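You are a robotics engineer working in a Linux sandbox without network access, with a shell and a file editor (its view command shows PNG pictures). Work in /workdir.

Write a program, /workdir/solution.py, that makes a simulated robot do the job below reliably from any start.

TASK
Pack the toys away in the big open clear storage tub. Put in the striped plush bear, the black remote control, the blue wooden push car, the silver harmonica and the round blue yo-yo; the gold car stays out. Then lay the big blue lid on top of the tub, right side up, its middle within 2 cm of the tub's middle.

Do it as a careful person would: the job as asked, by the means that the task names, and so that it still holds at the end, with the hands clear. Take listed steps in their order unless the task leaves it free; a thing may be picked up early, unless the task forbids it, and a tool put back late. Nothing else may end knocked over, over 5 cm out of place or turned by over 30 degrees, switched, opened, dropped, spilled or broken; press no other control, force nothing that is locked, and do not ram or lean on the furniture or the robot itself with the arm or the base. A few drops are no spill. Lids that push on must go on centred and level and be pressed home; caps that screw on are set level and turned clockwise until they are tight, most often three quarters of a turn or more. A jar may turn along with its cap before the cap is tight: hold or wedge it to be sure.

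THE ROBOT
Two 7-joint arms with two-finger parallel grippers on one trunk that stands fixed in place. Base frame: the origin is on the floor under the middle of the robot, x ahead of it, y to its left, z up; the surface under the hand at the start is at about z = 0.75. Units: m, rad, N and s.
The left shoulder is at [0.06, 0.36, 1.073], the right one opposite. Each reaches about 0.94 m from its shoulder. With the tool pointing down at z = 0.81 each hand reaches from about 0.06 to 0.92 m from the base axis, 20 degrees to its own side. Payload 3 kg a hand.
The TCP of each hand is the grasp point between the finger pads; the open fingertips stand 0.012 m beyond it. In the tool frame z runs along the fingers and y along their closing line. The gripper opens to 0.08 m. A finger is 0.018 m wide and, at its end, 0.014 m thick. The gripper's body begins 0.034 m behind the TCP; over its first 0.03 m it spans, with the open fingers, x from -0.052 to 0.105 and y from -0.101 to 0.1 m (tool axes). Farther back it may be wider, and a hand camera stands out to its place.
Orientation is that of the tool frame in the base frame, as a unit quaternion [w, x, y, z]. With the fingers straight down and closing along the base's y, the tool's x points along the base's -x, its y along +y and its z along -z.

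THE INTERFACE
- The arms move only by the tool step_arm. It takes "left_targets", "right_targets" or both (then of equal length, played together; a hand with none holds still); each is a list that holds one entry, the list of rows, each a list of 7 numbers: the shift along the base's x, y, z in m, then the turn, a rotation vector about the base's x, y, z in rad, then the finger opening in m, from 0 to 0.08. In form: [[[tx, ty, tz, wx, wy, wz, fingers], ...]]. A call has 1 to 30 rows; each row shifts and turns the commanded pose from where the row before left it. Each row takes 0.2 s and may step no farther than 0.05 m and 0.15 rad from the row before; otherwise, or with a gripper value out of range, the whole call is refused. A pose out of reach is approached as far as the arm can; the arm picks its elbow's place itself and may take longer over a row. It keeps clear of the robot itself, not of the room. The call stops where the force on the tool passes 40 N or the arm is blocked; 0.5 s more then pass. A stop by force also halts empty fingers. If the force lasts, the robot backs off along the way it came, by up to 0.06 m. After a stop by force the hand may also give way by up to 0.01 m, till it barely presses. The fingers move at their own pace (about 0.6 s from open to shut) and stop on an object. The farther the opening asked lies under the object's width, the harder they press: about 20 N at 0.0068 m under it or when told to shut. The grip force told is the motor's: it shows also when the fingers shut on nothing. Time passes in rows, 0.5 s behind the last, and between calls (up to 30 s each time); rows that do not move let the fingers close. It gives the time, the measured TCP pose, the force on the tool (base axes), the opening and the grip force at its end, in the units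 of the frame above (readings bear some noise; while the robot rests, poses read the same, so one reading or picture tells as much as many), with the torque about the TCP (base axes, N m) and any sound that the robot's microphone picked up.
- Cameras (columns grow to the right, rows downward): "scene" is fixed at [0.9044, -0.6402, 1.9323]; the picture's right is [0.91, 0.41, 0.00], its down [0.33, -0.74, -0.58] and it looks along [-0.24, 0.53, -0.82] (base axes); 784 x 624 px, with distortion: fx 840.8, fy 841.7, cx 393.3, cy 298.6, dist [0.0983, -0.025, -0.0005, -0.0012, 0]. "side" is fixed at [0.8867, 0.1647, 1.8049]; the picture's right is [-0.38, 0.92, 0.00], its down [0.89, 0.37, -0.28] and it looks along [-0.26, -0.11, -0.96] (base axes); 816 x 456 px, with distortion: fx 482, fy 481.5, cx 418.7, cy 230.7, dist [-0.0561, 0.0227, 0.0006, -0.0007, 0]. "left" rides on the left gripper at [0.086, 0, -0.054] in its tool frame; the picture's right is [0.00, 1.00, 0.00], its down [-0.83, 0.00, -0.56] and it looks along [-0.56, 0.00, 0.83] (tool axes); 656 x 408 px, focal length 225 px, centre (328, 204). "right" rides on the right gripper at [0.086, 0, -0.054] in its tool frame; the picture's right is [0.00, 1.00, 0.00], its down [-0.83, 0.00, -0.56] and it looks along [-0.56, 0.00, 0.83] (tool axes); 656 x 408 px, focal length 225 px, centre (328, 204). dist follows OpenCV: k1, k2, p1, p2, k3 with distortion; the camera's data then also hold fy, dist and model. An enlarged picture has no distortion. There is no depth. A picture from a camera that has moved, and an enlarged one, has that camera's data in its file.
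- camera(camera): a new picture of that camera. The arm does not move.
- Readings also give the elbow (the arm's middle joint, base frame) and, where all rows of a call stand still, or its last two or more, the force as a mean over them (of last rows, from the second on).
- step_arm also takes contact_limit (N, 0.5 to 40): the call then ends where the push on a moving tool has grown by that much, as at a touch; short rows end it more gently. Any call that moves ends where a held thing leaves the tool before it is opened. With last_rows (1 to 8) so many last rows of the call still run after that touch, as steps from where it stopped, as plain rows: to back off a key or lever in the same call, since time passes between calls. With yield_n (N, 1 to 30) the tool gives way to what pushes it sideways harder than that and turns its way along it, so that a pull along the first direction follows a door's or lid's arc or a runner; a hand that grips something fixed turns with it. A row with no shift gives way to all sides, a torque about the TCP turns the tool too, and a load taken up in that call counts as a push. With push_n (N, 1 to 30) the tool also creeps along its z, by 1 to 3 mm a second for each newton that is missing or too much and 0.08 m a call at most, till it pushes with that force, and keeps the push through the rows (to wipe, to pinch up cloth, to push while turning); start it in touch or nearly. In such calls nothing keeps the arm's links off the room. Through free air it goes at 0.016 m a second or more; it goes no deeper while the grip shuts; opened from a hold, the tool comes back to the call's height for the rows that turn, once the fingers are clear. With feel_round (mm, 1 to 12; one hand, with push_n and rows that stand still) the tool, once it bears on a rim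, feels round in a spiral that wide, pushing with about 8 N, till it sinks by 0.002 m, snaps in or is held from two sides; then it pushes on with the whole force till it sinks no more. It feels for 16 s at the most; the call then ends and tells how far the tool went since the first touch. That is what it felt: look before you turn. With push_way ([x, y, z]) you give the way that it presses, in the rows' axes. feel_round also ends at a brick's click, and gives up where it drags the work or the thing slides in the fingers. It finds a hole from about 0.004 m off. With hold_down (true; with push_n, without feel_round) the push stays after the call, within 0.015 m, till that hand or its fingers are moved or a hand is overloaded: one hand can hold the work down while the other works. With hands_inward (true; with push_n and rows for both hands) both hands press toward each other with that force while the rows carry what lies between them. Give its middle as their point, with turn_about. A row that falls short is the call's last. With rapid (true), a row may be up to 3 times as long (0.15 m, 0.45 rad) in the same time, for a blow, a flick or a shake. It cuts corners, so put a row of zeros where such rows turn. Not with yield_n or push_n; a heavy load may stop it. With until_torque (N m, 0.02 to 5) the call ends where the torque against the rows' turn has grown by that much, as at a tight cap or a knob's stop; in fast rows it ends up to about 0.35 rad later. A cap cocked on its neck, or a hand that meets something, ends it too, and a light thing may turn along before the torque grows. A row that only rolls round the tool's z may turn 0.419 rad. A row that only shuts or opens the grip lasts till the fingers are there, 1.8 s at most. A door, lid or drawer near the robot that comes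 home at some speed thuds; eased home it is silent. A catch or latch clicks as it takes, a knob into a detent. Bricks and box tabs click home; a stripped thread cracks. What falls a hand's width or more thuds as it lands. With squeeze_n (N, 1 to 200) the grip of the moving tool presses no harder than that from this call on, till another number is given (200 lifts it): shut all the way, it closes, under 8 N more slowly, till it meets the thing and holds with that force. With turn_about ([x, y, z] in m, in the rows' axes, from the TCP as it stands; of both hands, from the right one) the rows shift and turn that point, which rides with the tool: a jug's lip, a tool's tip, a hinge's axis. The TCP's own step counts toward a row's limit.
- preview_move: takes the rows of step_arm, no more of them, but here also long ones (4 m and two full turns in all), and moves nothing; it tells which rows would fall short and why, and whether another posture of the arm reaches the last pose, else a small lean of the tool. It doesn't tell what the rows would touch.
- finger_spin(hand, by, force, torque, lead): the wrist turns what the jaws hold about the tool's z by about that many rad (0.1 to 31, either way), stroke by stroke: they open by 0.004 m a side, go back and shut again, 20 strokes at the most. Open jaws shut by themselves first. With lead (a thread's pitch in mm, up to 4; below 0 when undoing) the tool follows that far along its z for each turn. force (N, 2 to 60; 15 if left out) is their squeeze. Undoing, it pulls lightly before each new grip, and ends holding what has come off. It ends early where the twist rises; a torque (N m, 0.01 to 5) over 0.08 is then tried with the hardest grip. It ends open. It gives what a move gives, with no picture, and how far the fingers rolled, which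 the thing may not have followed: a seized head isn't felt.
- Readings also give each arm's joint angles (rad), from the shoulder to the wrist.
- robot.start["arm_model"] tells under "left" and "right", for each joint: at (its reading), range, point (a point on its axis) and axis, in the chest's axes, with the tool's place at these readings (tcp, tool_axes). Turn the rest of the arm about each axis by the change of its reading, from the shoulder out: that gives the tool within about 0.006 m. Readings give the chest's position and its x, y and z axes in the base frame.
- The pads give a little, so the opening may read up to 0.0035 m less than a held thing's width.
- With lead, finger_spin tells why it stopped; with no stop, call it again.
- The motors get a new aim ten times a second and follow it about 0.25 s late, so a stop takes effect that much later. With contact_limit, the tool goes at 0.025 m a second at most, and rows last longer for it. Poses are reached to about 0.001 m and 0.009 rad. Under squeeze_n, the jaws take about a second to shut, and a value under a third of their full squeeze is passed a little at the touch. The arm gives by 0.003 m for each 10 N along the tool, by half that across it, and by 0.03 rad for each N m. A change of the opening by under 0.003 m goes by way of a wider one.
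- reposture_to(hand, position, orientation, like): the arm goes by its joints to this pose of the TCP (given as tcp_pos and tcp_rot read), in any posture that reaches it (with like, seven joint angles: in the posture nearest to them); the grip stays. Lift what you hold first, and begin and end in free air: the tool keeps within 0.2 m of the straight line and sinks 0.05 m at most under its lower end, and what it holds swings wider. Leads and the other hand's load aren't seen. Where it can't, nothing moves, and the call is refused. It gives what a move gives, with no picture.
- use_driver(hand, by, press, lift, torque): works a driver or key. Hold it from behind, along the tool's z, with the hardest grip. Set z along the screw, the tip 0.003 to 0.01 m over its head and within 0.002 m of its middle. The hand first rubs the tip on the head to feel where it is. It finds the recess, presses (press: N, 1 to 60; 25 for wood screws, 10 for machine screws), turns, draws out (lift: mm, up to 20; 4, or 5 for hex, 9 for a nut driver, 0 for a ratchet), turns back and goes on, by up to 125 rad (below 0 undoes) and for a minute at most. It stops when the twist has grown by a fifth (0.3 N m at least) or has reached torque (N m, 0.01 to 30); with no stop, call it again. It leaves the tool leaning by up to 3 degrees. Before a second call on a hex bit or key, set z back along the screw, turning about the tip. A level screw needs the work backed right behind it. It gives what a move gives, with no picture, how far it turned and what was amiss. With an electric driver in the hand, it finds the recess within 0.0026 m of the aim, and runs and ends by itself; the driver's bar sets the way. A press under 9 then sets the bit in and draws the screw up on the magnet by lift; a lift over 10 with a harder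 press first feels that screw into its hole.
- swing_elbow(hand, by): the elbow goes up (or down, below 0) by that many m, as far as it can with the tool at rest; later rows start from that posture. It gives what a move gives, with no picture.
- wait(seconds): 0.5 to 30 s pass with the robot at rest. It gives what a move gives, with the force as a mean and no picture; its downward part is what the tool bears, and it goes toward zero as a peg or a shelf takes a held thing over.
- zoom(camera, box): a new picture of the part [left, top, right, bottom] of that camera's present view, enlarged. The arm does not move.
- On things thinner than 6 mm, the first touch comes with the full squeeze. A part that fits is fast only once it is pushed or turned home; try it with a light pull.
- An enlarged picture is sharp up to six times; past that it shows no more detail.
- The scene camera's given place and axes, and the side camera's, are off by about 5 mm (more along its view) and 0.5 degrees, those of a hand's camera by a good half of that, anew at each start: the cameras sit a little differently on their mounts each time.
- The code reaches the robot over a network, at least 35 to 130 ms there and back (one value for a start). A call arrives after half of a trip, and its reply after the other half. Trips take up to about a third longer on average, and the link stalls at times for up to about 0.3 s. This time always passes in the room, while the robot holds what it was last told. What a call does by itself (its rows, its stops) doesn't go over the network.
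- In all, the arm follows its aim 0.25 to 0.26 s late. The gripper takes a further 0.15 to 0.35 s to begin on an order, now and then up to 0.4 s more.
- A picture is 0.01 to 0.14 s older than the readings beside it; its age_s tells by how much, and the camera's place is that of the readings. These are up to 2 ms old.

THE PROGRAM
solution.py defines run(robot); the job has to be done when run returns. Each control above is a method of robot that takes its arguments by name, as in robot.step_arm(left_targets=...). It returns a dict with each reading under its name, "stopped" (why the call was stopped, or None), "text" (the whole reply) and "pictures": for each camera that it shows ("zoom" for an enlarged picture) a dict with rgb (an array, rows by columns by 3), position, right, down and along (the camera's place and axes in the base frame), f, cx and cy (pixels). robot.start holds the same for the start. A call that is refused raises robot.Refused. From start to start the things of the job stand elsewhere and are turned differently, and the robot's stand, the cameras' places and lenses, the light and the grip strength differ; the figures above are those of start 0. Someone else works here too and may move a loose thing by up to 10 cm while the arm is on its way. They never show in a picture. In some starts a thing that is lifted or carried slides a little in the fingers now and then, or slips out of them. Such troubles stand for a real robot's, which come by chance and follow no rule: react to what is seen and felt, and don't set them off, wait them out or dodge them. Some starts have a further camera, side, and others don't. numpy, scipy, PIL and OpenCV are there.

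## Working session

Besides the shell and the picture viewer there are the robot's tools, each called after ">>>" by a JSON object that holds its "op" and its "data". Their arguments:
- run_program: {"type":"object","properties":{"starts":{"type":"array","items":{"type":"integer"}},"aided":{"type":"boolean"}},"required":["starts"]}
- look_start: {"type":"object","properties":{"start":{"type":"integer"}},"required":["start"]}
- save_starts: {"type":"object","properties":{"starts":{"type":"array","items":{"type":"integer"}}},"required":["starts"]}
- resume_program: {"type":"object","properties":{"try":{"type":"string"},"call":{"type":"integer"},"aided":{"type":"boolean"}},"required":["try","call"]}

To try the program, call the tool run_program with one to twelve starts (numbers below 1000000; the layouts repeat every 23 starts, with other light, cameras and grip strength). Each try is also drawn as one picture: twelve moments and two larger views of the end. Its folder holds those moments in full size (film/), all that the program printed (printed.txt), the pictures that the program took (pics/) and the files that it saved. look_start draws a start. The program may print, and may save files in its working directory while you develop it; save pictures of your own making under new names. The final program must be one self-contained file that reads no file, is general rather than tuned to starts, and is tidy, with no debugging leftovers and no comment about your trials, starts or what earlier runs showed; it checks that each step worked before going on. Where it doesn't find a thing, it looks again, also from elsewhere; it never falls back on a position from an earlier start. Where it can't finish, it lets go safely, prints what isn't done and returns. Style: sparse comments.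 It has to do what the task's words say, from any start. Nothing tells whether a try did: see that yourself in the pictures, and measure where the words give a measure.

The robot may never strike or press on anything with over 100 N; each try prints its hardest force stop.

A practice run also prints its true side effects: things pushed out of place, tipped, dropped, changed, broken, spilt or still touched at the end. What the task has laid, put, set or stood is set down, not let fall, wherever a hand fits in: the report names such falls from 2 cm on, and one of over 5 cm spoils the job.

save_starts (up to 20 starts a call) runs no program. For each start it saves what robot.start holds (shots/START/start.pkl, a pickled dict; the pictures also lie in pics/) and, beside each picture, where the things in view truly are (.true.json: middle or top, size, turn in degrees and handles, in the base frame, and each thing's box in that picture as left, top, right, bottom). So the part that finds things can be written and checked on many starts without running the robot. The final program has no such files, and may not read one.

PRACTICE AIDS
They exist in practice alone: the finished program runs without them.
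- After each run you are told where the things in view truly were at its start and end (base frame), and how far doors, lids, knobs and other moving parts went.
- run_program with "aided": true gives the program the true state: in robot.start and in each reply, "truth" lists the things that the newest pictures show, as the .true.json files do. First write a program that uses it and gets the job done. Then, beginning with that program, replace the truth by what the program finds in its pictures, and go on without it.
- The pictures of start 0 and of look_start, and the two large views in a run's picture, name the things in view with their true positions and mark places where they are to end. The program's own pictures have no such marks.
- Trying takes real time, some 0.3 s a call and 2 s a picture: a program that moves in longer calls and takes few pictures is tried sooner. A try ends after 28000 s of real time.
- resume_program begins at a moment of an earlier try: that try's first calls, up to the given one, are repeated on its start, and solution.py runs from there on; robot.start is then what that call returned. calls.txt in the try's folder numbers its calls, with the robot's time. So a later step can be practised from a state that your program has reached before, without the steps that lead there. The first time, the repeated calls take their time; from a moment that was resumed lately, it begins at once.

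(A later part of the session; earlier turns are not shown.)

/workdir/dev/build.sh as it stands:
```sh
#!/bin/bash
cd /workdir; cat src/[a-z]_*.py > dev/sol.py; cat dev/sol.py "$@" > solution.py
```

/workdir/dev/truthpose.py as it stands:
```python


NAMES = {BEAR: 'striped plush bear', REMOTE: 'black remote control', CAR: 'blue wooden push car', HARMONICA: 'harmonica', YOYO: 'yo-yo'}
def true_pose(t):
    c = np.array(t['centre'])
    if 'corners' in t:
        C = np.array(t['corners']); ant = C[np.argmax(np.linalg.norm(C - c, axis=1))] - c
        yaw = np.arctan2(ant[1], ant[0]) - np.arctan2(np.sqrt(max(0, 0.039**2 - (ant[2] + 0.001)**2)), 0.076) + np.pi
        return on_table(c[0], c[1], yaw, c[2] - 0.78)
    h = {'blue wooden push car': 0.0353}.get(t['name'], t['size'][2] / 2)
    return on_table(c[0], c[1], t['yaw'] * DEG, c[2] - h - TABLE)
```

>>> {"op": "run_program", "data": {"starts": [242,243,244,245,246,247,248,249,250,251,252,269], "aided": false}}

```text
start 242: the program ran to its end; ended at 420 s after 179 calls; force stops 0; side effects: none; picture: runs/023_start242/film.png
truly, at the start (base frame, m): striped plush bear middle [0.666, -0.042, 0.78]; clear storage tub middle [0.565, 0.298, 0.804], turned -88.0 degrees; blue wooden push car middle [0.823, 0.409, 0.785], turned 92.0 degrees; black remote control middle [0.823, -0.047, 0.765], turned -55.0 degrees; yo-yo middle [0.803, 0.07, 0.768], turned 51.0 degrees; harmonica middle [0.731, 0.117, 0.76], turned -88.0 degrees; blue tub lid middle [0.42, -0.037, 0.757], turned -90.0 degrees; battery middle [0.61, 0.485, 0.761], turned 3.0 degrees; battery middle [0.61, 0.52, 0.761], turned 0.0 degrees; white battery tray middle [0.61, 0.52, 0.757], turned -90.0 degrees; battery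 middle [0.61, 0.555, 0.761], turned -3.0 degrees
truly, at the end (base frame, m): striped plush bear middle [0.561, 0.366, 0.785]; clear storage tub middle [0.566, 0.297, 0.804], turned -88.0 degrees; blue wooden push car middle [0.579, 0.24, 0.789], turned 4.0 degrees; black remote control middle [0.596, 0.294, 0.769], turned -177.0 degrees; yo-yo middle [0.496, 0.297, 0.772], turned -103.0 degrees; harmonica middle [0.6, 0.297, 0.795], turned 2.0 degrees; blue tub lid middle [0.565, 0.297, 0.857], turned -87.0 degrees; battery middle [0.61, 0.555, 0.761], turned -3.0 degrees; sponge middle [0.6, 0.695, 0.766]; battery middle [0.61, 0.52, 0.761], turned 0.0 degrees; white battery tray middle [0.61, 0.52, 0.757], turned -90.0 degrees; battery middle [0.61, 0.485, 0.761], turned 3.0 degrees; plastic cup middle [0.725, 0.72, 0.8], turned -90.0 degrees; kitchen scale tare button middle [0.779, 0.52, 0.769], slid to -0.0 (shut 0.0, open 0.002); orange forward key middle [0.629, 0.311, 0.77], slid to -0.0 (shut 0.0, open 0.002); pink plush flower middle [0.7, -0.85, 0.768]
truly, parts that move: rear axle turns from 0 (shut) to 360 (open) degrees: -0 at the start, -0 to -0 on the way, -0 at the end; left car door turns from 0 (shut) to 60 (open) degrees: 0 at the start, 0 to 0 on the way, 0 at the end; left front wheel turns from 0 (shut) to 360 (open) degrees: 0 at the start, 0 to 0 on the way, 0 at the end; right car door turns from 0 (shut) to 60 (open) degrees: 0 at the start, 0 to 0 on the way, 0 at the end; rear push car wheels turns from 0 (shut) to 360 (open) degrees: 0 at the start, -7.7 to 0 on the way, -5.4 at the end; right front wheel turns from 0 (shut) to 360 (open) degrees: 0 at the start, 0 to 0 on the way, 0 at the end; black reverse key slides from 0 (shut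) to 2 (open) mm: -0 at the start, -0 to -0 on the way, -0 at the end; orange forward key slides from 0 (shut) to 2 (open) mm: -0 at the start, -0 to -0 on the way, -0 at the end

start 243: the program ran to its end; ended at 358 s after 155 calls; force stops 0; side effects: none; picture: runs/023_start243/film.png
truly, at the start (base frame, m): striped plush bear middle [0.613, -0.158, 0.78]; clear storage tub middle [0.56, 0.133, 0.804], turned -86.0 degrees; blue wooden push car middle [0.88, 0.145, 0.785], turned -73.0 degrees; black remote control middle [0.773, -0.143, 0.765], turned -43.0 degrees; yo-yo middle [0.856, 0.271, 0.768], turned -63.0 degrees; harmonica middle [0.806, 0.011, 0.76], turned 33.0 degrees; blue tub lid middle [0.39, -0.14, 0.757], turned -90.0 degrees; orange forward key middle [0.737, -0.132, 0.767], slid to -0.0 (shut 0.0, open 0.002); battery middle [0.61, 0.435, 0.761], turned 3.0 degrees; rear axle middle [0.683, -0.382, 0.765], turned to -0.0 degrees (shut 0.0, open 360.0); left car door middle [0.74, -0.348, 0.779], turned to 0.0 degrees (shut 0.0, open 60.0); black reverse key middle [0.761, -0.152, 0.766], slid to -0.0 (shut 0.0, open 0.002); battery middle [0.61, 0.47, 0.761], turned 0.0 degrees; gold toy car middle [0.735, -0.381, 0.781], turned -89.0 degrees; white battery tray middle [0.61, 0.47, 0.757], turned -90.0 degrees; right car door middle [0.741, -0.415, 0.779], turned to 0.0 degrees (shut 0.0, open 60.0)
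truly, at the end (base frame, m): striped plush bear middle [0.494, 0.12, 0.786]; clear storage tub middle [0.561, 0.131, 0.804], turned -86.0 degrees; blue wooden push car middle [0.621, 0.13, 0.789], turned -88.0 degrees; black remote control middle [0.56, 0.164, 0.769], turned -85.0 degrees; yo-yo middle [0.568, 0.057, 0.781], turned 92.0 degrees; harmonica middle [0.559, 0.167, 0.795], turned 94.0 degrees; blue tub lid middle [0.561, 0.131, 0.857], turned -86.0 degrees; sponge middle [0.6, 0.645, 0.766]; battery middle [0.61, 0.505, 0.761], turned -3.0 degrees; battery middle [0.61, 0.47, 0.761], turned 0.0 degrees; plastic cup middle [0.725, 0.67, 0.8], turned -90.0 degrees; white battery tray middle [0.61, 0.47, 0.757], turned -90.0 degrees; battery middle [0.61, 0.435, 0.761], turned 3.0 degrees; small steel screwdriver middle [0.71, -0.485, 0.754], turned -149.0 degrees; surface spray bottle trigger middle [0.894, 0.67, 0.93], turned to -0.0 degrees (shut 0.0, open 20.0); rear axle middle [0.683, -0.382, 0.765], turned to -0.0 degrees (shut 0.0, open 360.0)
truly, parts that move: orange forward key slides from 0 (shut) to 2 (open) mm: -0 at the start, -0 to -0 on the way, -0 at the end; rear axle turns from 0 (shut) to 360 (open) degrees: -0 at the start, -0 to -0 on the way, -0 at the end; left car door turns from 0 (shut) to 60 (open) degrees: 0 at the start, 0 to 0 on the way, 0 at the end; black reverse key slides from 0 (shut) to 2 (open) mm: -0 at the start, -0 to -0 on the way, -0 at the end; right car door turns from 0 (shut) to 60 (open) degrees: 0 at the start, 0 to 0 on the way, 0 at the end; left front wheel turns from 0 (shut) to 360 (open) degrees: 0 at the start, 0 to 0 on the way, 0 at the end; rear push car wheels turns from 0 (shut) to 360 (open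) degrees: 0 at the start, -3.7 to 3.6 on the way, -3.7 at the end; front push car wheels turns from 0 (shut) to 360 (open) degrees: 0 at the start, 0 to 6 on the way, 3.9 at the end

start 244: the program ran to its end; ended at 363 s after 156 calls; force stops 0; side effects: none; picture: runs/023_start244/film.png
truly, at the start (base frame, m): striped plush bear middle [0.609, -0.271, 0.78]; clear storage tub middle [0.49, 0.182, 0.804], turned 24.0 degrees; blue wooden push car middle [0.719, 0.067, 0.785], turned 54.0 degrees; black remote control middle [0.686, -0.078, 0.765], turned 46.0 degrees; yo-yo middle [0.825, 0.265, 0.768], turned -167.0 degrees; harmonica middle [0.569, -0.079, 0.76], turned -139.0 degrees; blue tub lid middle [0.37, -0.175, 0.757], turned -90.0 degrees; orange forward key middle [0.675, -0.113, 0.767], slid to -0.0 (shut 0.0, open 0.002); left car door middle [0.72, -0.382, 0.779], turned to 0.0 degrees (shut 0.0, open 60.0); rear axle middle [0.663, -0.416, 0.765], turned to -0.0 degrees (shut 0.0, open 360.0); gold toy car middle [0.715, -0.415, 0.781], turned -89.0 degrees; right car door middle [0.721, -0.449, 0.779], turned to 0.0 degrees (shut 0.0, open 60.0); left front wheel middle [0.767, -0.378, 0.765], turned to 0.0 degrees (shut 0.0, open 360.0); rear push car wheels middle [0.697, 0.036, 0.766], turned to 0.0 degrees (shut 0.0, open 360.0)
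truly, at the end (base frame, m): striped plush bear middle [0.427, 0.157, 0.785]; clear storage tub middle [0.49, 0.183, 0.804], turned 24.0 degrees; blue wooden push car middle [0.54, 0.2, 0.789], turned -66.0 degrees; black remote control middle [0.508, 0.152, 0.769], turned 110.0 degrees; yo-yo middle [0.454, 0.238, 0.772], turned 112.0 degrees; harmonica middle [0.51, 0.149, 0.795], turned 115.0 degrees; blue tub lid middle [0.49, 0.183, 0.857], turned -66.0 degrees; sponge middle [0.55, 0.645, 0.766]; plastic cup middle [0.675, 0.67, 0.8], turned -90.0 degrees; battery middle [0.56, 0.505, 0.761], turned -3.0 degrees; battery middle [0.56, 0.47, 0.761], turned 0.0 degrees; white battery tray middle [0.56, 0.47, 0.757], turned -90.0 degrees; battery middle [0.56, 0.435, 0.761], turned 3.0 degrees; surface spray bottle trigger middle [0.844, 0.67, 0.93], turned to -0.0 degrees (shut 0.0, open 20.0); small steel screwdriver middle [0.691, -0.52, 0.754], turned -149.0 degrees; rear axle middle [0.663, -0.416, 0.765], turned to -0.0 degrees (shut 0.0, open 360.0)
truly, parts that move: orange forward key slides from 0 (shut) to 2 (open) mm: -0 at the start, -0 to -0 on the way, -0 at the end; left car door turns from 0 (shut) to 60 (open) degrees: 0 at the start, 0 to 0 on the way, 0 at the end; rear axle turns from 0 (shut) to 360 (open) degrees: -0 at the start, -0 to -0 on the way, -0 at the end; right car door turns from 0 (shut) to 60 (open) degrees: 0 at the start, 0 to 0 on the way, 0 at the end; left front wheel turns from 0 (shut) to 360 (open) degrees: 0 at the start, 0 to 0 on the way, 0 at the end; rear push car wheels turns from 0 (shut) to 360 (open) degrees: 0 at the start, -18.7 to 0 on the way, -18.7 at the end; front push car wheels turns from 0 (shut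) to 360 (open) degrees: 0 at the start, -3.1 to 289.4 on the way, 274.2 at the end; clear pencil case lid turns from 0 (shut) to 110 (open) degrees: 134.7 at the start, 134.7 to 134.7 on the way, 134.7 at the end

start 245: the program ran to its end; ended at 520 s after 222 calls; force stops 0; side effects: none; picture: runs/023_start245/film.png
truly, at the start (base frame, m): striped plush bear middle [0.655, 0.007, 0.78]; clear storage tub middle [0.528, 0.23, 0.804], turned -90.0 degrees; blue wooden push car middle [0.922, 0.136, 0.785], turned -122.0 degrees; black remote control middle [0.796, -0.189, 0.765], turned -23.0 degrees; yo-yo middle [0.869, -0.039, 0.768], turned -92.0 degrees; harmonica middle [0.719, 0.172, 0.76], turned 40.0 degrees; blue tub lid middle [0.408, -0.09, 0.757], turned -90.0 degrees; left car door middle [0.758, -0.298, 0.779], turned to 0.0 degrees (shut 0.0, open 60.0); rear axle middle [0.701, -0.332, 0.765], turned to -0.0 degrees (shut 0.0, open 360.0); gold toy car middle [0.753, -0.331, 0.781], turned -89.0 degrees; right car door middle [0.759, -0.365, 0.779], turned to 0.0 degrees (shut 0.0, open 60.0); left front wheel middle [0.805, -0.294, 0.765], turned to 0.0 degrees (shut 0.0, open 360.0); battery middle [0.66, 0.485, 0.761], turned 3.0 degrees; battery middle [0.66, 0.52, 0.761], turned 0.0 degrees; small steel screwdriver middle [0.728, -0.435, 0.754], turned -149.0 degrees; white battery tray middle [0.66, 0.52, 0.757], turned -90.0 degrees
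truly, at the end (base frame, m): striped plush bear middle [0.537, 0.294, 0.784]; clear storage tub middle [0.528, 0.227, 0.804], turned -90.0 degrees; blue wooden push car middle [0.52, 0.177, 0.789], turned 180.0 degrees; black remote control middle [0.495, 0.234, 0.769], turned 178.0 degrees; yo-yo middle [0.6, 0.23, 0.772], turned -115.0 degrees; harmonica middle [0.488, 0.233, 0.795], turned 180.0 degrees; blue tub lid middle [0.529, 0.228, 0.857], turned -91.0 degrees; battery middle [0.66, 0.555, 0.761], turned -3.0 degrees; sponge middle [0.65, 0.695, 0.766]; battery middle [0.66, 0.52, 0.761], turned 0.0 degrees; white battery tray middle [0.66, 0.52, 0.757], turned -90.0 degrees; battery middle [0.66, 0.485, 0.761], turned 3.0 degrees; plastic cup middle [0.775, 0.72, 0.8], turned -90.0 degrees; small steel screwdriver middle [0.728, -0.435, 0.754], turned -149.0 degrees; kitchen scale tare button middle [0.829, 0.52, 0.769], slid to -0.0 (shut 0.0, open 0.002)
truly, parts that move: left car door turns from 0 (shut) to 60 (open) degrees: 0 at the start, 0 to 0 on the way, 0 at the end; rear axle turns from 0 (shut) to 360 (open) degrees: -0 at the start, -0 to -0 on the way, -0 at the end; right car door turns from 0 (shut) to 60 (open) degrees: 0 at the start, 0 to 0 on the way, 0 at the end; left front wheel turns from 0 (shut) to 360 (open) degrees: 0 at the start, 0 to 0 on the way, 0 at the end; orange forward key slides from 0 (shut) to 2 (open) mm: -0 at the start, -0 to -0 on the way, -0 at the end; front push car wheels turns from 0 (shut) to 360 (open) degrees: 0 at the start, -2.8 to 5.8 on the way, 5.4 at the end; black reverse key slides from 0 (shut) to 2 (open) mm: -0 at the start, -0 to -0 on the way, -0 at the end; rear push car wheels turns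 from 0 (shut) to 360 (open) degrees: 0 at the start, -7.7 to 0 on the way, -0.9 at the end

start 246: the program ran to its end; ended at 412 s after 182 calls; force stops 0; side effects: yo-yo was let fall 2 cm into its place; picture: runs/023_start246/film.png
truly, at the start (base frame, m): striped plush bear middle [0.588, -0.162, 0.78]; clear storage tub middle [0.556, 0.192, 0.804], turned 172.0 degrees; blue wooden push car middle [0.773, 0.149, 0.785], turned 87.0 degrees; black remote control middle [0.756, -0.259, 0.765], turned -6.0 degrees; yo-yo middle [0.896, 0.031, 0.768], turned 78.0 degrees; harmonica middle [0.768, -0.097, 0.76], turned 129.0 degrees; blue tub lid middle [0.37, -0.23, 0.757], turned -90.0 degrees; orange forward key middle [0.722, -0.272, 0.767], slid to -0.0 (shut 0.0, open 0.002); left car door middle [0.72, -0.436, 0.779], turned to 0.0 degrees (shut 0.0, open 60.0); front push car wheels middle [0.775, 0.187, 0.766], turned to 0.0 degrees (shut 0.0, open 360.0); battery middle [0.56, 0.385, 0.761], turned 3.0 degrees; gold toy car middle [0.715, -0.47, 0.781], turned -89.0 degrees; rear push car wheels middle [0.771, 0.111, 0.766], turned to 0.0 degrees (shut 0.0, open 360.0); left front wheel middle [0.767, -0.433, 0.765], turned to 0.0 degrees (shut 0.0, open 360.0); rear axle middle [0.663, -0.471, 0.765], turned to -0.0 degrees (shut 0.0, open 360.0); battery middle [0.56, 0.42, 0.761], turned 0.0 degrees
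truly, at the end (base frame, m): striped plush bear middle [0.489, 0.202, 0.785]; clear storage tub middle [0.557, 0.192, 0.804], turned 172.0 degrees; blue wooden push car middle [0.612, 0.179, 0.789], turned -97.0 degrees; black remote control middle [0.558, 0.167, 0.769], turned 83.0 degrees; yo-yo middle [0.566, 0.256, 0.772], turned -172.0 degrees; harmonica middle [0.554, 0.149, 0.795], turned 82.0 degrees; blue tub lid middle [0.557, 0.192, 0.857], turned -97.0 degrees; sponge middle [0.55, 0.595, 0.766]; plastic cup middle [0.675, 0.62, 0.8], turned -90.0 degrees; battery middle [0.56, 0.455, 0.761], turned -3.0 degrees; battery middle [0.56, 0.42, 0.761], turned 0.0 degrees; rear axle middle [0.663, -0.471, 0.765], turned to -0.0 degrees (shut 0.0, open 360.0); white battery tray middle [0.56, 0.42, 0.757], turned -90.0 degrees; right car door middle [0.721, -0.503, 0.779], turned to 0.0 degrees (shut 0.0, open 60.0); small steel screwdriver middle [0.691, -0.575, 0.754], turned -149.0 degrees; gold toy car middle [0.715, -0.47, 0.781], turned -89.0 degrees
truly, parts that move: orange forward key slides from 0 (shut) to 2 (open) mm: -0 at the start, -0 to -0 on the way, -0 at the end; left car door turns from 0 (shut) to 60 (open) degrees: 0 at the start, 0 to 0 on the way, 0 at the end; front push car wheels turns from 0 (shut) to 360 (open) degrees: 0 at the start, -9.3 to 0 on the way, -8.8 at the end; rear push car wheels turns from 0 (shut) to 360 (open) degrees: 0 at the start, -5.3 to 0 on the way, -4.9 at the end; left front wheel turns from 0 (shut) to 360 (open) degrees: 0 at the start, 0 to 0 on the way, 0 at the end; rear axle turns from 0 (shut) to 360 (open) degrees: -0 at the start, -0 to -0 on the way, -0 at the end; kitchen scale tare button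 slides from 0 (shut) to 2 (open) mm: -0 at the start, -0 to -0 on the way, -0 at the end; black reverse key slides from 0 (shut) to 2 (open) mm: -0 at the start, -0 to -0 on the way, -0 at the end

start 247: the program ran to its end; ended at 822 s after 370 calls; force stops 0; side effects: none; picture: runs/023_start247/film.png
truly, at the start (base frame, m): striped plush bear middle [0.604, -0.209, 0.78]; clear storage tub middle [0.49, 0.078, 0.804], turned -90.0 degrees; blue wooden push car middle [0.719, 0.204, 0.785], turned -30.0 degrees; black remote control middle [0.759, -0.182, 0.765], turned -62.0 degrees; yo-yo middle [0.88, 0.12, 0.768], turned -3.0 degrees; harmonica middle [0.881, -0.022, 0.76], turned 166.0 degrees; blue tub lid middle [0.37, -0.242, 0.757], turned -90.0 degrees; rear push car wheels middle [0.686, 0.223, 0.766], turned to 0.0 degrees (shut 0.0, open 360.0); battery middle [0.56, 0.285, 0.761], turned 3.0 degrees; battery middle [0.56, 0.32, 0.761], turned 0.0 degrees; white battery tray middle [0.56, 0.32, 0.757], turned -90.0 degrees; front push car wheels middle [0.752, 0.185, 0.766], turned to 0.0 degrees (shut 0.0, open 360.0); battery middle [0.56, 0.355, 0.761], turned -3.0 degrees; kitchen scale tare button middle [0.729, 0.32, 0.769], slid to -0.0 (shut 0.0, open 0.002)
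truly, at the end (base frame, m): striped plush bear middle [0.483, 0.018, 0.784]; clear storage tub middle [0.488, 0.083, 0.804], turned -90.0 degrees; blue wooden push car middle [0.511, 0.131, 0.789], turned 179.0 degrees; black remote control middle [0.453, 0.087, 0.769], turned 0.0 degrees; yo-yo middle [0.496, 0.081, 0.822], turned -99.0 degrees; harmonica middle [0.454, 0.086, 0.795], turned -1.0 degrees; blue tub lid middle [0.488, 0.082, 0.857], turned -90.0 degrees; sponge middle [0.55, 0.495, 0.766]; plastic cup middle [0.675, 0.52, 0.8], turned -90.0 degrees; rear axle middle [0.663, -0.484, 0.765], turned to -0.0 degrees (shut 0.0, open 360.0); surface spray bottle trigger middle [0.844, 0.52, 0.93], turned to -0.0 degrees (shut 0.0, open 20.0); right car door middle [0.721, -0.516, 0.779], turned to 0.0 degrees (shut 0.0, open 60.0); small steel screwdriver middle [0.691, -0.587, 0.754], turned -149.0 degrees; gold toy car middle [0.715, -0.483, 0.781], turned -89.0 degrees; left car door middle [0.72, -0.449, 0.779], turned to 0.0 degrees (shut 0.0, open 60.0); microfibre cloth middle [0.501, 0.809, 0.743], its own corners [[0.346, 0.968, 0.744], [0.343, 0.665, 0.744], [0.647, 0.657, 0.743], [0.649, 0.959, 0.746]], 100% lying open
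truly, parts that move: rear push car wheels turns from 0 (shut) to 360 (open) degrees: 0 at the start, -113 to 0 on the way, -112.3 at the end; front push car wheels turns from 0 (shut) to 360 (open) degrees: 0 at the start, -121 to 0 on the way, -119.9 at the end; kitchen scale tare button slides from 0 (shut) to 2 (open) mm: -0 at the start, -0 to -0 on the way, -0 at the end; rear axle turns from 0 (shut) to 360 (open) degrees: -0 at the start, -0 to -0 on the way, -0 at the end; orange forward key slides from 0 (shut) to 2 (open) mm: -0 at the start, -0 to -0 on the way, -0 at the end; black reverse key slides from 0 (shut) to 2 (open) mm: -0 at the start, -0 to -0 on the way, -0 at the end; surface spray bottle trigger turns from 0 (shut) to 20 (open) degrees: -0 at the start, -0 to -0 on the way, -0 at the end; left car door turns from 0 (shut) to 60 (open) degrees: 0 at the start, 0 to 0 on the way, 0 at the end

start 248: the program ran to its end; ended at 588 s after 247 calls; force stops 0; side effects: none; picture: runs/023_start248/film.png
truly, at the start (base frame, m): striped plush bear middle [0.646, -0.153, 0.78]; clear storage tub middle [0.471, 0.121, 0.804], turned 60.0 degrees; blue wooden push car middle [0.899, 0.225, 0.785], turned -146.0 degrees; black remote control middle [0.771, -0.352, 0.765], turned 5.0 degrees; yo-yo middle [0.701, 0.213, 0.768], turned -158.0 degrees; harmonica middle [0.876, 0.047, 0.76], turned -172.0 degrees; blue tub lid middle [0.401, -0.19, 0.757], turned -90.0 degrees; battery middle [0.56, 0.385, 0.761], turned 3.0 degrees; battery middle [0.56, 0.42, 0.761], turned 0.0 degrees; white battery tray middle [0.56, 0.42, 0.757], turned -90.0 degrees; orange forward key middle [0.739, -0.371, 0.767], slid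 to -0.0 (shut 0.0, open 0.002); left car door middle [0.752, -0.398, 0.779], turned to 0.0 degrees (shut 0.0, open 60.0); black reverse key middle [0.77, -0.366, 0.766], slid to -0.0 (shut 0.0, open 0.002); battery middle [0.56, 0.455, 0.761], turned -3.0 degrees; gold toy car middle [0.747, -0.431, 0.781], turned -89.0 degrees; rear axle middle [0.695, -0.432, 0.765], turned to -0.0 degrees (shut 0.0, open 360.0)
truly, at the end (base frame, m): striped plush bear middle [0.411, 0.144, 0.786]; clear storage tub middle [0.471, 0.121, 0.804], turned 60.0 degrees; blue wooden push car middle [0.516, 0.082, 0.789], turned -123.0 degrees; black remote control middle [0.457, 0.089, 0.769], turned 60.0 degrees; yo-yo middle [0.49, 0.18, 0.772], turned 47.0 degrees; harmonica middle [0.458, 0.084, 0.795], turned 60.0 degrees; blue tub lid middle [0.471, 0.117, 0.865], turned -120.0 degrees; sponge middle [0.55, 0.595, 0.766]; plastic cup middle [0.675, 0.62, 0.8], turned -90.0 degrees; battery middle [0.56, 0.455, 0.761], turned -3.0 degrees; surface spray bottle trigger middle [0.844, 0.62, 0.93], turned to -0.0 degrees (shut 0.0, open 20.0); battery middle [0.56, 0.42, 0.761], turned 0.0 degrees; white battery tray middle [0.56, 0.42, 0.757], turned -90.0 degrees; battery middle [0.56, 0.385, 0.761], turned 3.0 degrees; rear axle middle [0.695, -0.432, 0.765], turned to -0.0 degrees (shut 0.0, open 360.0); small steel screwdriver middle [0.722, -0.535, 0.754], turned -149.0 degrees
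truly, parts that move: orange forward key slides from 0 (shut) to 2 (open) mm: -0 at the start, -0 to -0 on the way, -0 at the end; left car door turns from 0 (shut) to 60 (open) degrees: 0 at the start, 0 to 0 on the way, 0 at the end; black reverse key slides from 0 (shut) to 2 (open) mm: -0 at the start, -0 to -0 on the way, -0 at the end; rear axle turns from 0 (shut) to 360 (open) degrees: -0 at the start, -0 to -0 on the way, -0 at the end; kitchen scale tare button slides from 0 (shut) to 2 (open) mm: -0 at the start, -0 to -0 on the way, -0 at the end; front push car wheels turns from 0 (shut) to 360 (open) degrees: 0 at the start, -8.3 to 0.7 on the way, 0.5 at the end; clear pencil case lid turns from 0 (shut) to 110 (open) degrees: 134.7 at the start, 134.7 to 134.7 on the way, 134.7 at the end; left front wheel turns from 0 (shut) to 360 (open) degrees: 0 at the start, 0 to 0 on the way, 0 at the end

start 249: the program ran to its end; ended at 568 s after 236 calls; force stops 0; side effects: clear case lid was changed; picture: runs/023_start249/film.png
truly, at the start (base frame, m): striped plush bear middle [0.609, -0.276, 0.78]; clear storage tub middle [0.454, 0.13, 0.804], turned -90.0 degrees; blue wooden push car middle [0.626, 0.071, 0.785], turned -108.0 degrees; black remote control middle [0.743, -0.233, 0.765], turned -60.0 degrees; yo-yo middle [0.855, -0.012, 0.768], turned 80.0 degrees; harmonica middle [0.622, -0.091, 0.76], turned 54.0 degrees; blue tub lid middle [0.334, -0.19, 0.757], turned -90.0 degrees; rear push car wheels middle [0.638, 0.107, 0.766], turned to 0.0 degrees (shut 0.0, open 360.0); front push car wheels middle [0.614, 0.035, 0.766], turned to 0.0 degrees (shut 0.0, open 360.0); battery middle [0.56, 0.385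, 0.761], turned 3.0 degrees; left car door middle [0.685, -0.398, 0.779], turned to 0.0 degrees (shut 0.0, open 60.0); orange forward key middle [0.712, -0.213, 0.767], slid to -0.0 (shut 0.0, open 0.002); black reverse key middle [0.73, -0.238, 0.766], slid to -0.0 (shut 0.0, open 0.002); gold toy car middle [0.68, -0.431, 0.781], turned -89.0 degrees; rear axle middle [0.628, -0.432, 0.765], turned to -0.0 degrees (shut 0.0, open 360.0); battery middle [0.56, 0.42, 0.761], turned 0.0 degrees
truly, at the end (base frame, m): striped plush bear middle [0.46, 0.061, 0.786]; clear storage tub middle [0.455, 0.129, 0.804], turned -90.0 degrees; blue wooden push car middle [0.448, 0.178, 0.789], turned 179.0 degrees; black remote control middle [0.419, 0.134, 0.769], turned 0.0 degrees; yo-yo middle [0.516, 0.113, 0.772], turned -171.0 degrees; harmonica middle [0.412, 0.134, 0.796], turned 0.0 degrees; blue tub lid middle [0.454, 0.129, 0.857], turned -90.0 degrees; sponge middle [0.55, 0.595, 0.766]; plastic cup middle [0.675, 0.62, 0.8], turned -90.0 degrees; battery middle [0.56, 0.455, 0.761], turned -3.0 degrees; surface spray bottle trigger middle [0.844, 0.62, 0.93], turned to -0.0 degrees (shut 0.0, open 20.0); small steel screwdriver middle [0.655, -0.535, 0.754], turned -149.0 degrees; right car door middle [0.686, -0.465, 0.779], turned to 0.0 degrees (shut 0.0, open 60.0); battery middle [0.56, 0.42, 0.761], turned 0.0 degrees; rear axle middle [0.628, -0.432, 0.765], turned to -0.0 degrees (shut 0.0, open 360.0); white battery tray middle [0.56, 0.42, 0.757], turned -90.0 degrees
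truly, parts that move: rear push car wheels turns from 0 (shut) to 360 (open) degrees: 0 at the start, 0 to 3.5 on the way, 1.8 at the end; front push car wheels turns from 0 (shut) to 360 (open) degrees: 0 at the start, -241.9 to 3.5 on the way, -240.6 at the end; left car door turns from 0 (shut) to 60 (open) degrees: 0 at the start, 0 to 0 on the way, 0 at the end; orange forward key slides from 0 (shut) to 2 (open) mm: -0 at the start, -0 to -0 on the way, -0 at the end; black reverse key slides from 0 (shut) to 2 (open) mm: -0 at the start, -0 to -0 on the way, -0 at the end; rear axle turns from 0 (shut) to 360 (open) degrees: -0 at the start, -0 to -0 on the way, -0 at the end; left front wheel turns from 0 (shut) to 360 (open) degrees: 0 at the start, 0 to 0 on the way, 0 at the end; clear pencil case lid turns from 0 (shut) to 110 (open) degrees: 134.7 at the start, 134.7 to 170 on the way, 170 at the end

start 250: the program ran to its end; ended at 460 s after 201 calls; force stops 0; side effects: none; picture: runs/023_start250/film.png
truly, at the start (base frame, m): striped plush bear middle [0.502, -0.37, 0.78]; clear storage tub middle [0.487, 0.186, 0.804], turned 109.0 degrees; blue wooden push car middle [0.852, 0.381, 0.785], turned -1.0 degrees; black remote control middle [0.713, -0.092, 0.765], turned 3.0 degrees; yo-yo middle [0.875, 0.132, 0.768], turned 96.0 degrees; harmonica middle [0.691, 0.054, 0.76], turned -64.0 degrees; blue tub lid middle [0.37, -0.167, 0.757], turned -90.0 degrees; orange forward key middle [0.681, -0.11, 0.767], slid to -0.0 (shut 0.0, open 0.002); left car door middle [0.72, -0.375, 0.779], turned to 0.0 degrees (shut 0.0, open 60.0); gold toy car middle [0.715, -0.408, 0.781], turned -89.0 degrees; left front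 wheel middle [0.767, -0.371, 0.765], turned to 0.0 degrees (shut 0.0, open 360.0); rear axle middle [0.663, -0.409, 0.765], turned to -0.0 degrees (shut 0.0, open 360.0); clear pencil case middle [0.867, -0.086, 0.76], turned -90.0 degrees; clear pencil case lid middle [0.931, -0.086, 0.791], turned to 134.7 degrees (shut 0.0, open 110.0); blue pencil case lid middle [0.923, -0.297, 0.776], turned to -0.0 degrees (shut 0.0, open 110.0)
truly, at the end (base frame, m): striped plush bear middle [0.424, 0.166, 0.784]; clear storage tub middle [0.489, 0.188, 0.804], turned 109.0 degrees; blue wooden push car middle [0.536, 0.219, 0.789], turned -67.0 degrees; black remote control middle [0.48, 0.219, 0.769], turned -71.0 degrees; yo-yo middle [0.499, 0.124, 0.772], turned 55.0 degrees; harmonica middle [0.476, 0.216, 0.795], turned -71.0 degrees; blue tub lid middle [0.489, 0.188, 0.857], turned -71.0 degrees; battery middle [0.56, 0.555, 0.761], turned -3.0 degrees; sponge middle [0.55, 0.695, 0.766]; battery middle [0.56, 0.52, 0.761], turned 0.0 degrees; white battery tray middle [0.56, 0.52, 0.757], turned -90.0 degrees; battery middle [0.56, 0.485, 0.761], turned 3.0 degrees; plastic cup middle [0.675, 0.72, 0.8], turned -90.0 degrees; kitchen scale tare button middle [0.729, 0.52, 0.769], slid to -0.0 (shut 0.0, open 0.002); small steel screwdriver middle [0.691, -0.513, 0.754], turned -149.0 degrees; right car door middle [0.721, -0.442, 0.779], turned to 0.0 degrees (shut 0.0, open 60.0)
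truly, parts that move: orange forward key slides from 0 (shut) to 2 (open) mm: -0 at the start, -0 to -0 on the way, -0 at the end; left car door turns from 0 (shut) to 60 (open) degrees: 0 at the start, 0 to 0 on the way, 0 at the end; left front wheel turns from 0 (shut) to 360 (open) degrees: 0 at the start, 0 to 0 on the way, 0 at the end; rear axle turns from 0 (shut) to 360 (open) degrees: -0 at the start, -0 to -0 on the way, -0 at the end; clear pencil case lid turns from 0 (shut) to 110 (open) degrees: 134.7 at the start, 134.7 to 134.7 on the way, 134.7 at the end; blue pencil case lid turns from 0 (shut) to 110 (open) degrees: -0 at the start, -0 to -0 on the way, -0 at the end; rear push car wheels turns from 0 (shut) to 360 (open) degrees: 0 at the start, -1.5 to 0.6 on the way, -1.1 at the end; right car door turns from 0 (shut) to 60 (open) degrees: 0 at the start, 0 to 0 on the way, 0 at the end

start 251: the program ran to its end; ended at 476 s after 201 calls; force stops 0; side effects: none; picture: runs/023_start251/film.png
truly, at the start (base frame, m): striped plush bear middle [0.607, -0.201, 0.78]; clear storage tub middle [0.543, 0.144, 0.804], turned 106.0 degrees; blue wooden push car middle [0.769, 0.291, 0.785], turned -79.0 degrees; black remote control middle [0.761, -0.229, 0.765], turned -77.0 degrees; yo-yo middle [0.873, -0.006, 0.768], turned 128.0 degrees; harmonica middle [0.57, -0.076, 0.76], turned 167.0 degrees; blue tub lid middle [0.37, -0.228, 0.757], turned -90.0 degrees; battery middle [0.56, 0.385, 0.761], turned 3.0 degrees; orange forward key middle [0.738, -0.201, 0.767], slid to -0.0 (shut 0.0, open 0.002); black reverse key middle [0.747, -0.23, 0.766], slid to -0.0 (shut 0.0, open 0.002); front push car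 wheels middle [0.776, 0.254, 0.766], turned to -0.0 degrees (shut 0.0, open 360.0); rear axle middle [0.663, -0.47, 0.765], turned to -0.0 degrees (shut 0.0, open 360.0); left car door middle [0.72, -0.436, 0.779], turned to 0.0 degrees (shut 0.0, open 60.0); battery middle [0.56, 0.42, 0.761], turned 0.0 degrees; white battery tray middle [0.56, 0.42, 0.757], turned -90.0 degrees; rear push car wheels middle [0.762, 0.328, 0.766], turned to -0.0 degrees (shut 0.0, open 360.0)
truly, at the end (base frame, m): striped plush bear middle [0.486, 0.123, 0.784]; clear storage tub middle [0.547, 0.145, 0.804], turned 106.0 degrees; blue wooden push car middle [0.594, 0.163, 0.789], turned 104.0 degrees; black remote control middle [0.545, 0.175, 0.769], turned -75.0 degrees; yo-yo middle [0.557, 0.076, 0.772], turned 118.0 degrees; harmonica middle [0.54, 0.186, 0.795], turned 106.0 degrees; blue tub lid middle [0.548, 0.145, 0.857], turned -74.0 degrees; sponge middle [0.55, 0.595, 0.766]; plastic cup middle [0.675, 0.62, 0.8], turned -90.0 degrees; battery middle [0.56, 0.455, 0.761], turned -3.0 degrees; surface spray bottle trigger middle [0.844, 0.62, 0.93], turned to -0.0 degrees (shut 0.0, open 20.0); battery middle [0.56, 0.42, 0.761], turned 0.0 degrees; rear axle middle [0.663, -0.47, 0.765], turned to -0.0 degrees (shut 0.0, open 360.0); white battery tray middle [0.56, 0.42, 0.757], turned -90.0 degrees; right car door middle [0.721, -0.503, 0.779], turned to 0.0 degrees (shut 0.0, open 60.0); small steel screwdriver middle [0.69, -0.574, 0.754], turned -149.0 degrees
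truly, parts that move: orange forward key slides from 0 (shut) to 2 (open) mm: -0 at the start, -0 to -0 on the way, -0 at the end; black reverse key slides from 0 (shut) to 2 (open) mm: -0 at the start, -0 to -0 on the way, -0 at the end; front push car wheels turns from 0 (shut) to 360 (open) degrees: -0 at the start, -0 to 5.1 on the way, 4.6 at the end; rear axle turns from 0 (shut) to 360 (open) degrees: -0 at the start, -0 to -0 on the way, -0 at the end; left car door turns from 0 (shut) to 60 (open) degrees: 0 at the start, 0 to 0 on the way, 0 at the end; rear push car wheels turns from 0 (shut) to 360 (open) degrees: -0 at the start, -0 to 4.7 on the way, 3.1 at the end; clear pencil case lid turns from 0 (shut) to 110 (open) degrees: 134.7 at the start, 134.7 to 134.7 on the way, 134.7 at the end; kitchen scale tare button slides from 0 (shut) to 2 (open) mm: -0 at the start, -0 to -0 on the way, -0 at the end

start 252: the program ran to its end; ended at 599 s after 262 calls; force stops 0; side effects: none; picture: runs/023_start252/film.png
truly, at the start (base frame, m): striped plush bear middle [0.543, -0.238, 0.78]; clear storage tub middle [0.482, 0.014, 0.804], turned -86.0 degrees; blue wooden push car middle [0.639, 0.301, 0.785], turned 84.0 degrees; black remote control middle [0.703, -0.382, 0.765], turned -25.0 degrees; yo-yo middle [0.918, -0.113, 0.768], turned 62.0 degrees; harmonica middle [0.772, -0.024, 0.76], turned -100.0 degrees; blue tub lid middle [0.317, -0.29, 0.757], turned -90.0 degrees; battery middle [0.56, 0.285, 0.761], turned 3.0 degrees; rear push car wheels middle [0.635, 0.263, 0.766], turned to 0.0 degrees (shut 0.0, open 360.0); battery middle [0.56, 0.32, 0.761], turned 0.0 degrees; white battery tray middle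 [0.56, 0.32, 0.757], turned -90.0 degrees; battery middle [0.56, 0.355, 0.761], turned -3.0 degrees; front push car wheels middle [0.643, 0.339, 0.766], turned to 0.0 degrees (shut 0.0, open 360.0)
truly, at the end (base frame, m): striped plush bear middle [0.415, 0.005, 0.786]; clear storage tub middle [0.482, 0.014, 0.804], turned -86.0 degrees; blue wooden push car middle [0.54, 0.032, 0.789], turned 98.0 degrees; black remote control middle [0.483, 0.047, 0.769], turned -85.0 degrees; yo-yo middle [0.474, -0.051, 0.772], turned -8.0 degrees; harmonica middle [0.483, 0.047, 0.795], turned -86.0 degrees; blue tub lid middle [0.482, 0.014, 0.857], turned -89.0 degrees; sponge middle [0.55, 0.495, 0.766]; plastic cup middle [0.675, 0.52, 0.8], turned -90.0 degrees; rear axle middle [0.61, -0.532, 0.765], turned to -0.0 degrees (shut 0.0, open 360.0); right car door middle [0.668, -0.564, 0.779], turned to 0.0 degrees (shut 0.0, open 60.0); gold toy car middle [0.662, -0.531, 0.781], turned -89.0 degrees; left car door middle [0.667, -0.497, 0.779], turned to 0.0 degrees (shut 0.0, open 60.0); small steel screwdriver middle [0.638, -0.635, 0.754], turned -149.0 degrees; surface spray bottle trigger middle [0.844, 0.52, 0.93], turned to -0.0 degrees (shut 0.0, open 20.0); left front wheel middle [0.714, -0.494, 0.765], turned to 0.0 degrees (shut 0.0, open 360.0)
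truly, parts that move: rear push car wheels turns from 0 (shut) to 360 (open) degrees: 0 at the start, -17.6 to 22 on the way, 21.7 at the end; front push car wheels turns from 0 (shut) to 360 (open) degrees: 0 at the start, -11.2 to 30.4 on the way, 30.2 at the end; orange forward key slides from 0 (shut) to 2 (open) mm: -0 at the start, -0 to -0 on the way, -0 at the end; kitchen scale tare button slides from 0 (shut) to 2 (open) mm: -0 at the start, -0 to -0 on the way, -0 at the end; black reverse key slides from 0 (shut) to 2 (open) mm: -0 at the start, -0 to -0 on the way, -0 at the end; surface spray bottle trigger turns from 0 (shut) to 20 (open) degrees: -0 at the start, -0 to -0 on the way, -0 at the end; left car door turns from 0 (shut) to 60 (open) degrees: 0 at the start, 0 to 0 on the way, 0 at the end; rear axle turns from 0 (shut) to 360 (open) degrees: -0 at the start, -0 to -0 on the way, -0 at the end

start 269: the program ran to its end; ended at 577 s after 284 calls; force stops 0; side effects: none; picture: runs/023_start269/film.png
truly, at the start (base frame, m): striped plush bear middle [0.588, -0.162, 0.78]; clear storage tub middle [0.556, 0.192, 0.804], turned 172.0 degrees; blue wooden push car middle [0.773, 0.149, 0.785], turned 87.0 degrees; black remote control middle [0.756, -0.259, 0.765], turned -6.0 degrees; yo-yo middle [0.896, 0.031, 0.768], turned 78.0 degrees; harmonica middle [0.768, -0.097, 0.76], turned 129.0 degrees; blue tub lid middle [0.37, -0.23, 0.757], turned -90.0 degrees; battery middle [0.56, 0.385, 0.761], turned 3.0 degrees; battery middle [0.56, 0.42, 0.761], turned 0.0 degrees; front push car wheels middle [0.775, 0.187, 0.766], turned to 0.0 degrees (shut 0.0, open 360.0); kitchen scale tare button middle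 [0.729, 0.42, 0.769], slid to -0.0 (shut 0.0, open 0.002); white battery tray middle [0.56, 0.42, 0.757], turned -90.0 degrees; battery middle [0.56, 0.455, 0.761], turned -3.0 degrees; rear push car wheels middle [0.771, 0.111, 0.766], turned to 0.0 degrees (shut 0.0, open 360.0); kitchen scale middle [0.815, 0.475, 0.759], turned -90.0 degrees; surface spray bottle trigger middle [0.844, 0.62, 0.93], turned to -0.0 degrees (shut 0.0, open 20.0)
truly, at the end (base frame, m): striped plush bear middle [0.489, 0.204, 0.785]; clear storage tub middle [0.556, 0.192, 0.804], turned 172.0 degrees; blue wooden push car middle [0.605, 0.196, 0.789], turned 81.0 degrees; black remote control middle [0.562, 0.222, 0.769], turned -97.0 degrees; yo-yo middle [0.916, 0.015, 0.768], turned 81.0 degrees; harmonica middle [0.563, 0.235, 0.795], turned 82.0 degrees; blue tub lid middle [0.37, -0.23, 0.757], turned -90.0 degrees; sponge middle [0.55, 0.595, 0.766]; plastic cup middle [0.675, 0.62, 0.8], turned -90.0 degrees; battery middle [0.56, 0.455, 0.761], turned -3.0 degrees; rear axle middle [0.663, -0.471, 0.765], turned to -0.0 degrees (shut 0.0, open 360.0); battery middle [0.56, 0.42, 0.761], turned 0.0 degrees; right car door middle [0.721, -0.503, 0.779], turned to 0.0 degrees (shut 0.0, open 60.0); small steel screwdriver middle [0.691, -0.575, 0.754], turned -149.0 degrees; white battery tray middle [0.56, 0.42, 0.757], turned -90.0 degrees; gold toy car middle [0.715, -0.47, 0.781], turned -89.0 degrees
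truly, parts that move: front push car wheels turns from 0 (shut) to 360 (open) degrees: 0 at the start, -2.2 to 0 on the way, 0 at the end; kitchen scale tare button slides from 0 (shut) to 2 (open) mm: -0 at the start, -0 to -0 on the way, -0 at the end; rear push car wheels turns from 0 (shut) to 360 (open) degrees: 0 at the start, -2.5 to 0 on the way, -2.5 at the end; surface spray bottle trigger turns from 0 (shut) to 20 (open) degrees: -0 at the start, -0 to -0 on the way, -0 at the end; rear axle turns from 0 (shut) to 360 (open) degrees: -0 at the start, -0 to -0 on the way, -0 at the end; left car door turns from 0 (shut) to 60 (open) degrees: 0 at the start, 0 to 0 on the way, 0 at the end; orange forward key slides from 0 (shut) to 2 (open) mm: -0 at the start, -0 to -0 on the way, -0 at the end; black reverse key slides from 0 (shut) to 2 (open) mm: -0 at the start, -0 to -0 on the way, -0 at the end
Stopped, because there is no way to grip the yo-yo. Not in place: yo-yo, lid
```

```bash
cd /workdir; dev/build.sh dev/truthpose.py dev/aid2.py; ls runs/023_start249/pics | wc -l; ls runs/023_start249/pics | head -5; cat runs/023_start249/pics/$(ls runs/023_start249/pics | grep json | sed -n 8p)
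```

```text
130
000_left.json
000_left.png
000_right.json
000_right.png
000_scene.json
{"position": [0.5802, -0.3592, 1.0494], "right": [-0.966, 0.2588, 0.0019], "down": [0.2333, 0.8676, 0.4393], "along": [0.112, 0.4247, -0.8984], "f": 225.3, "cx": 328.0, "cy": 204.0, "age_s": 0.052}
```

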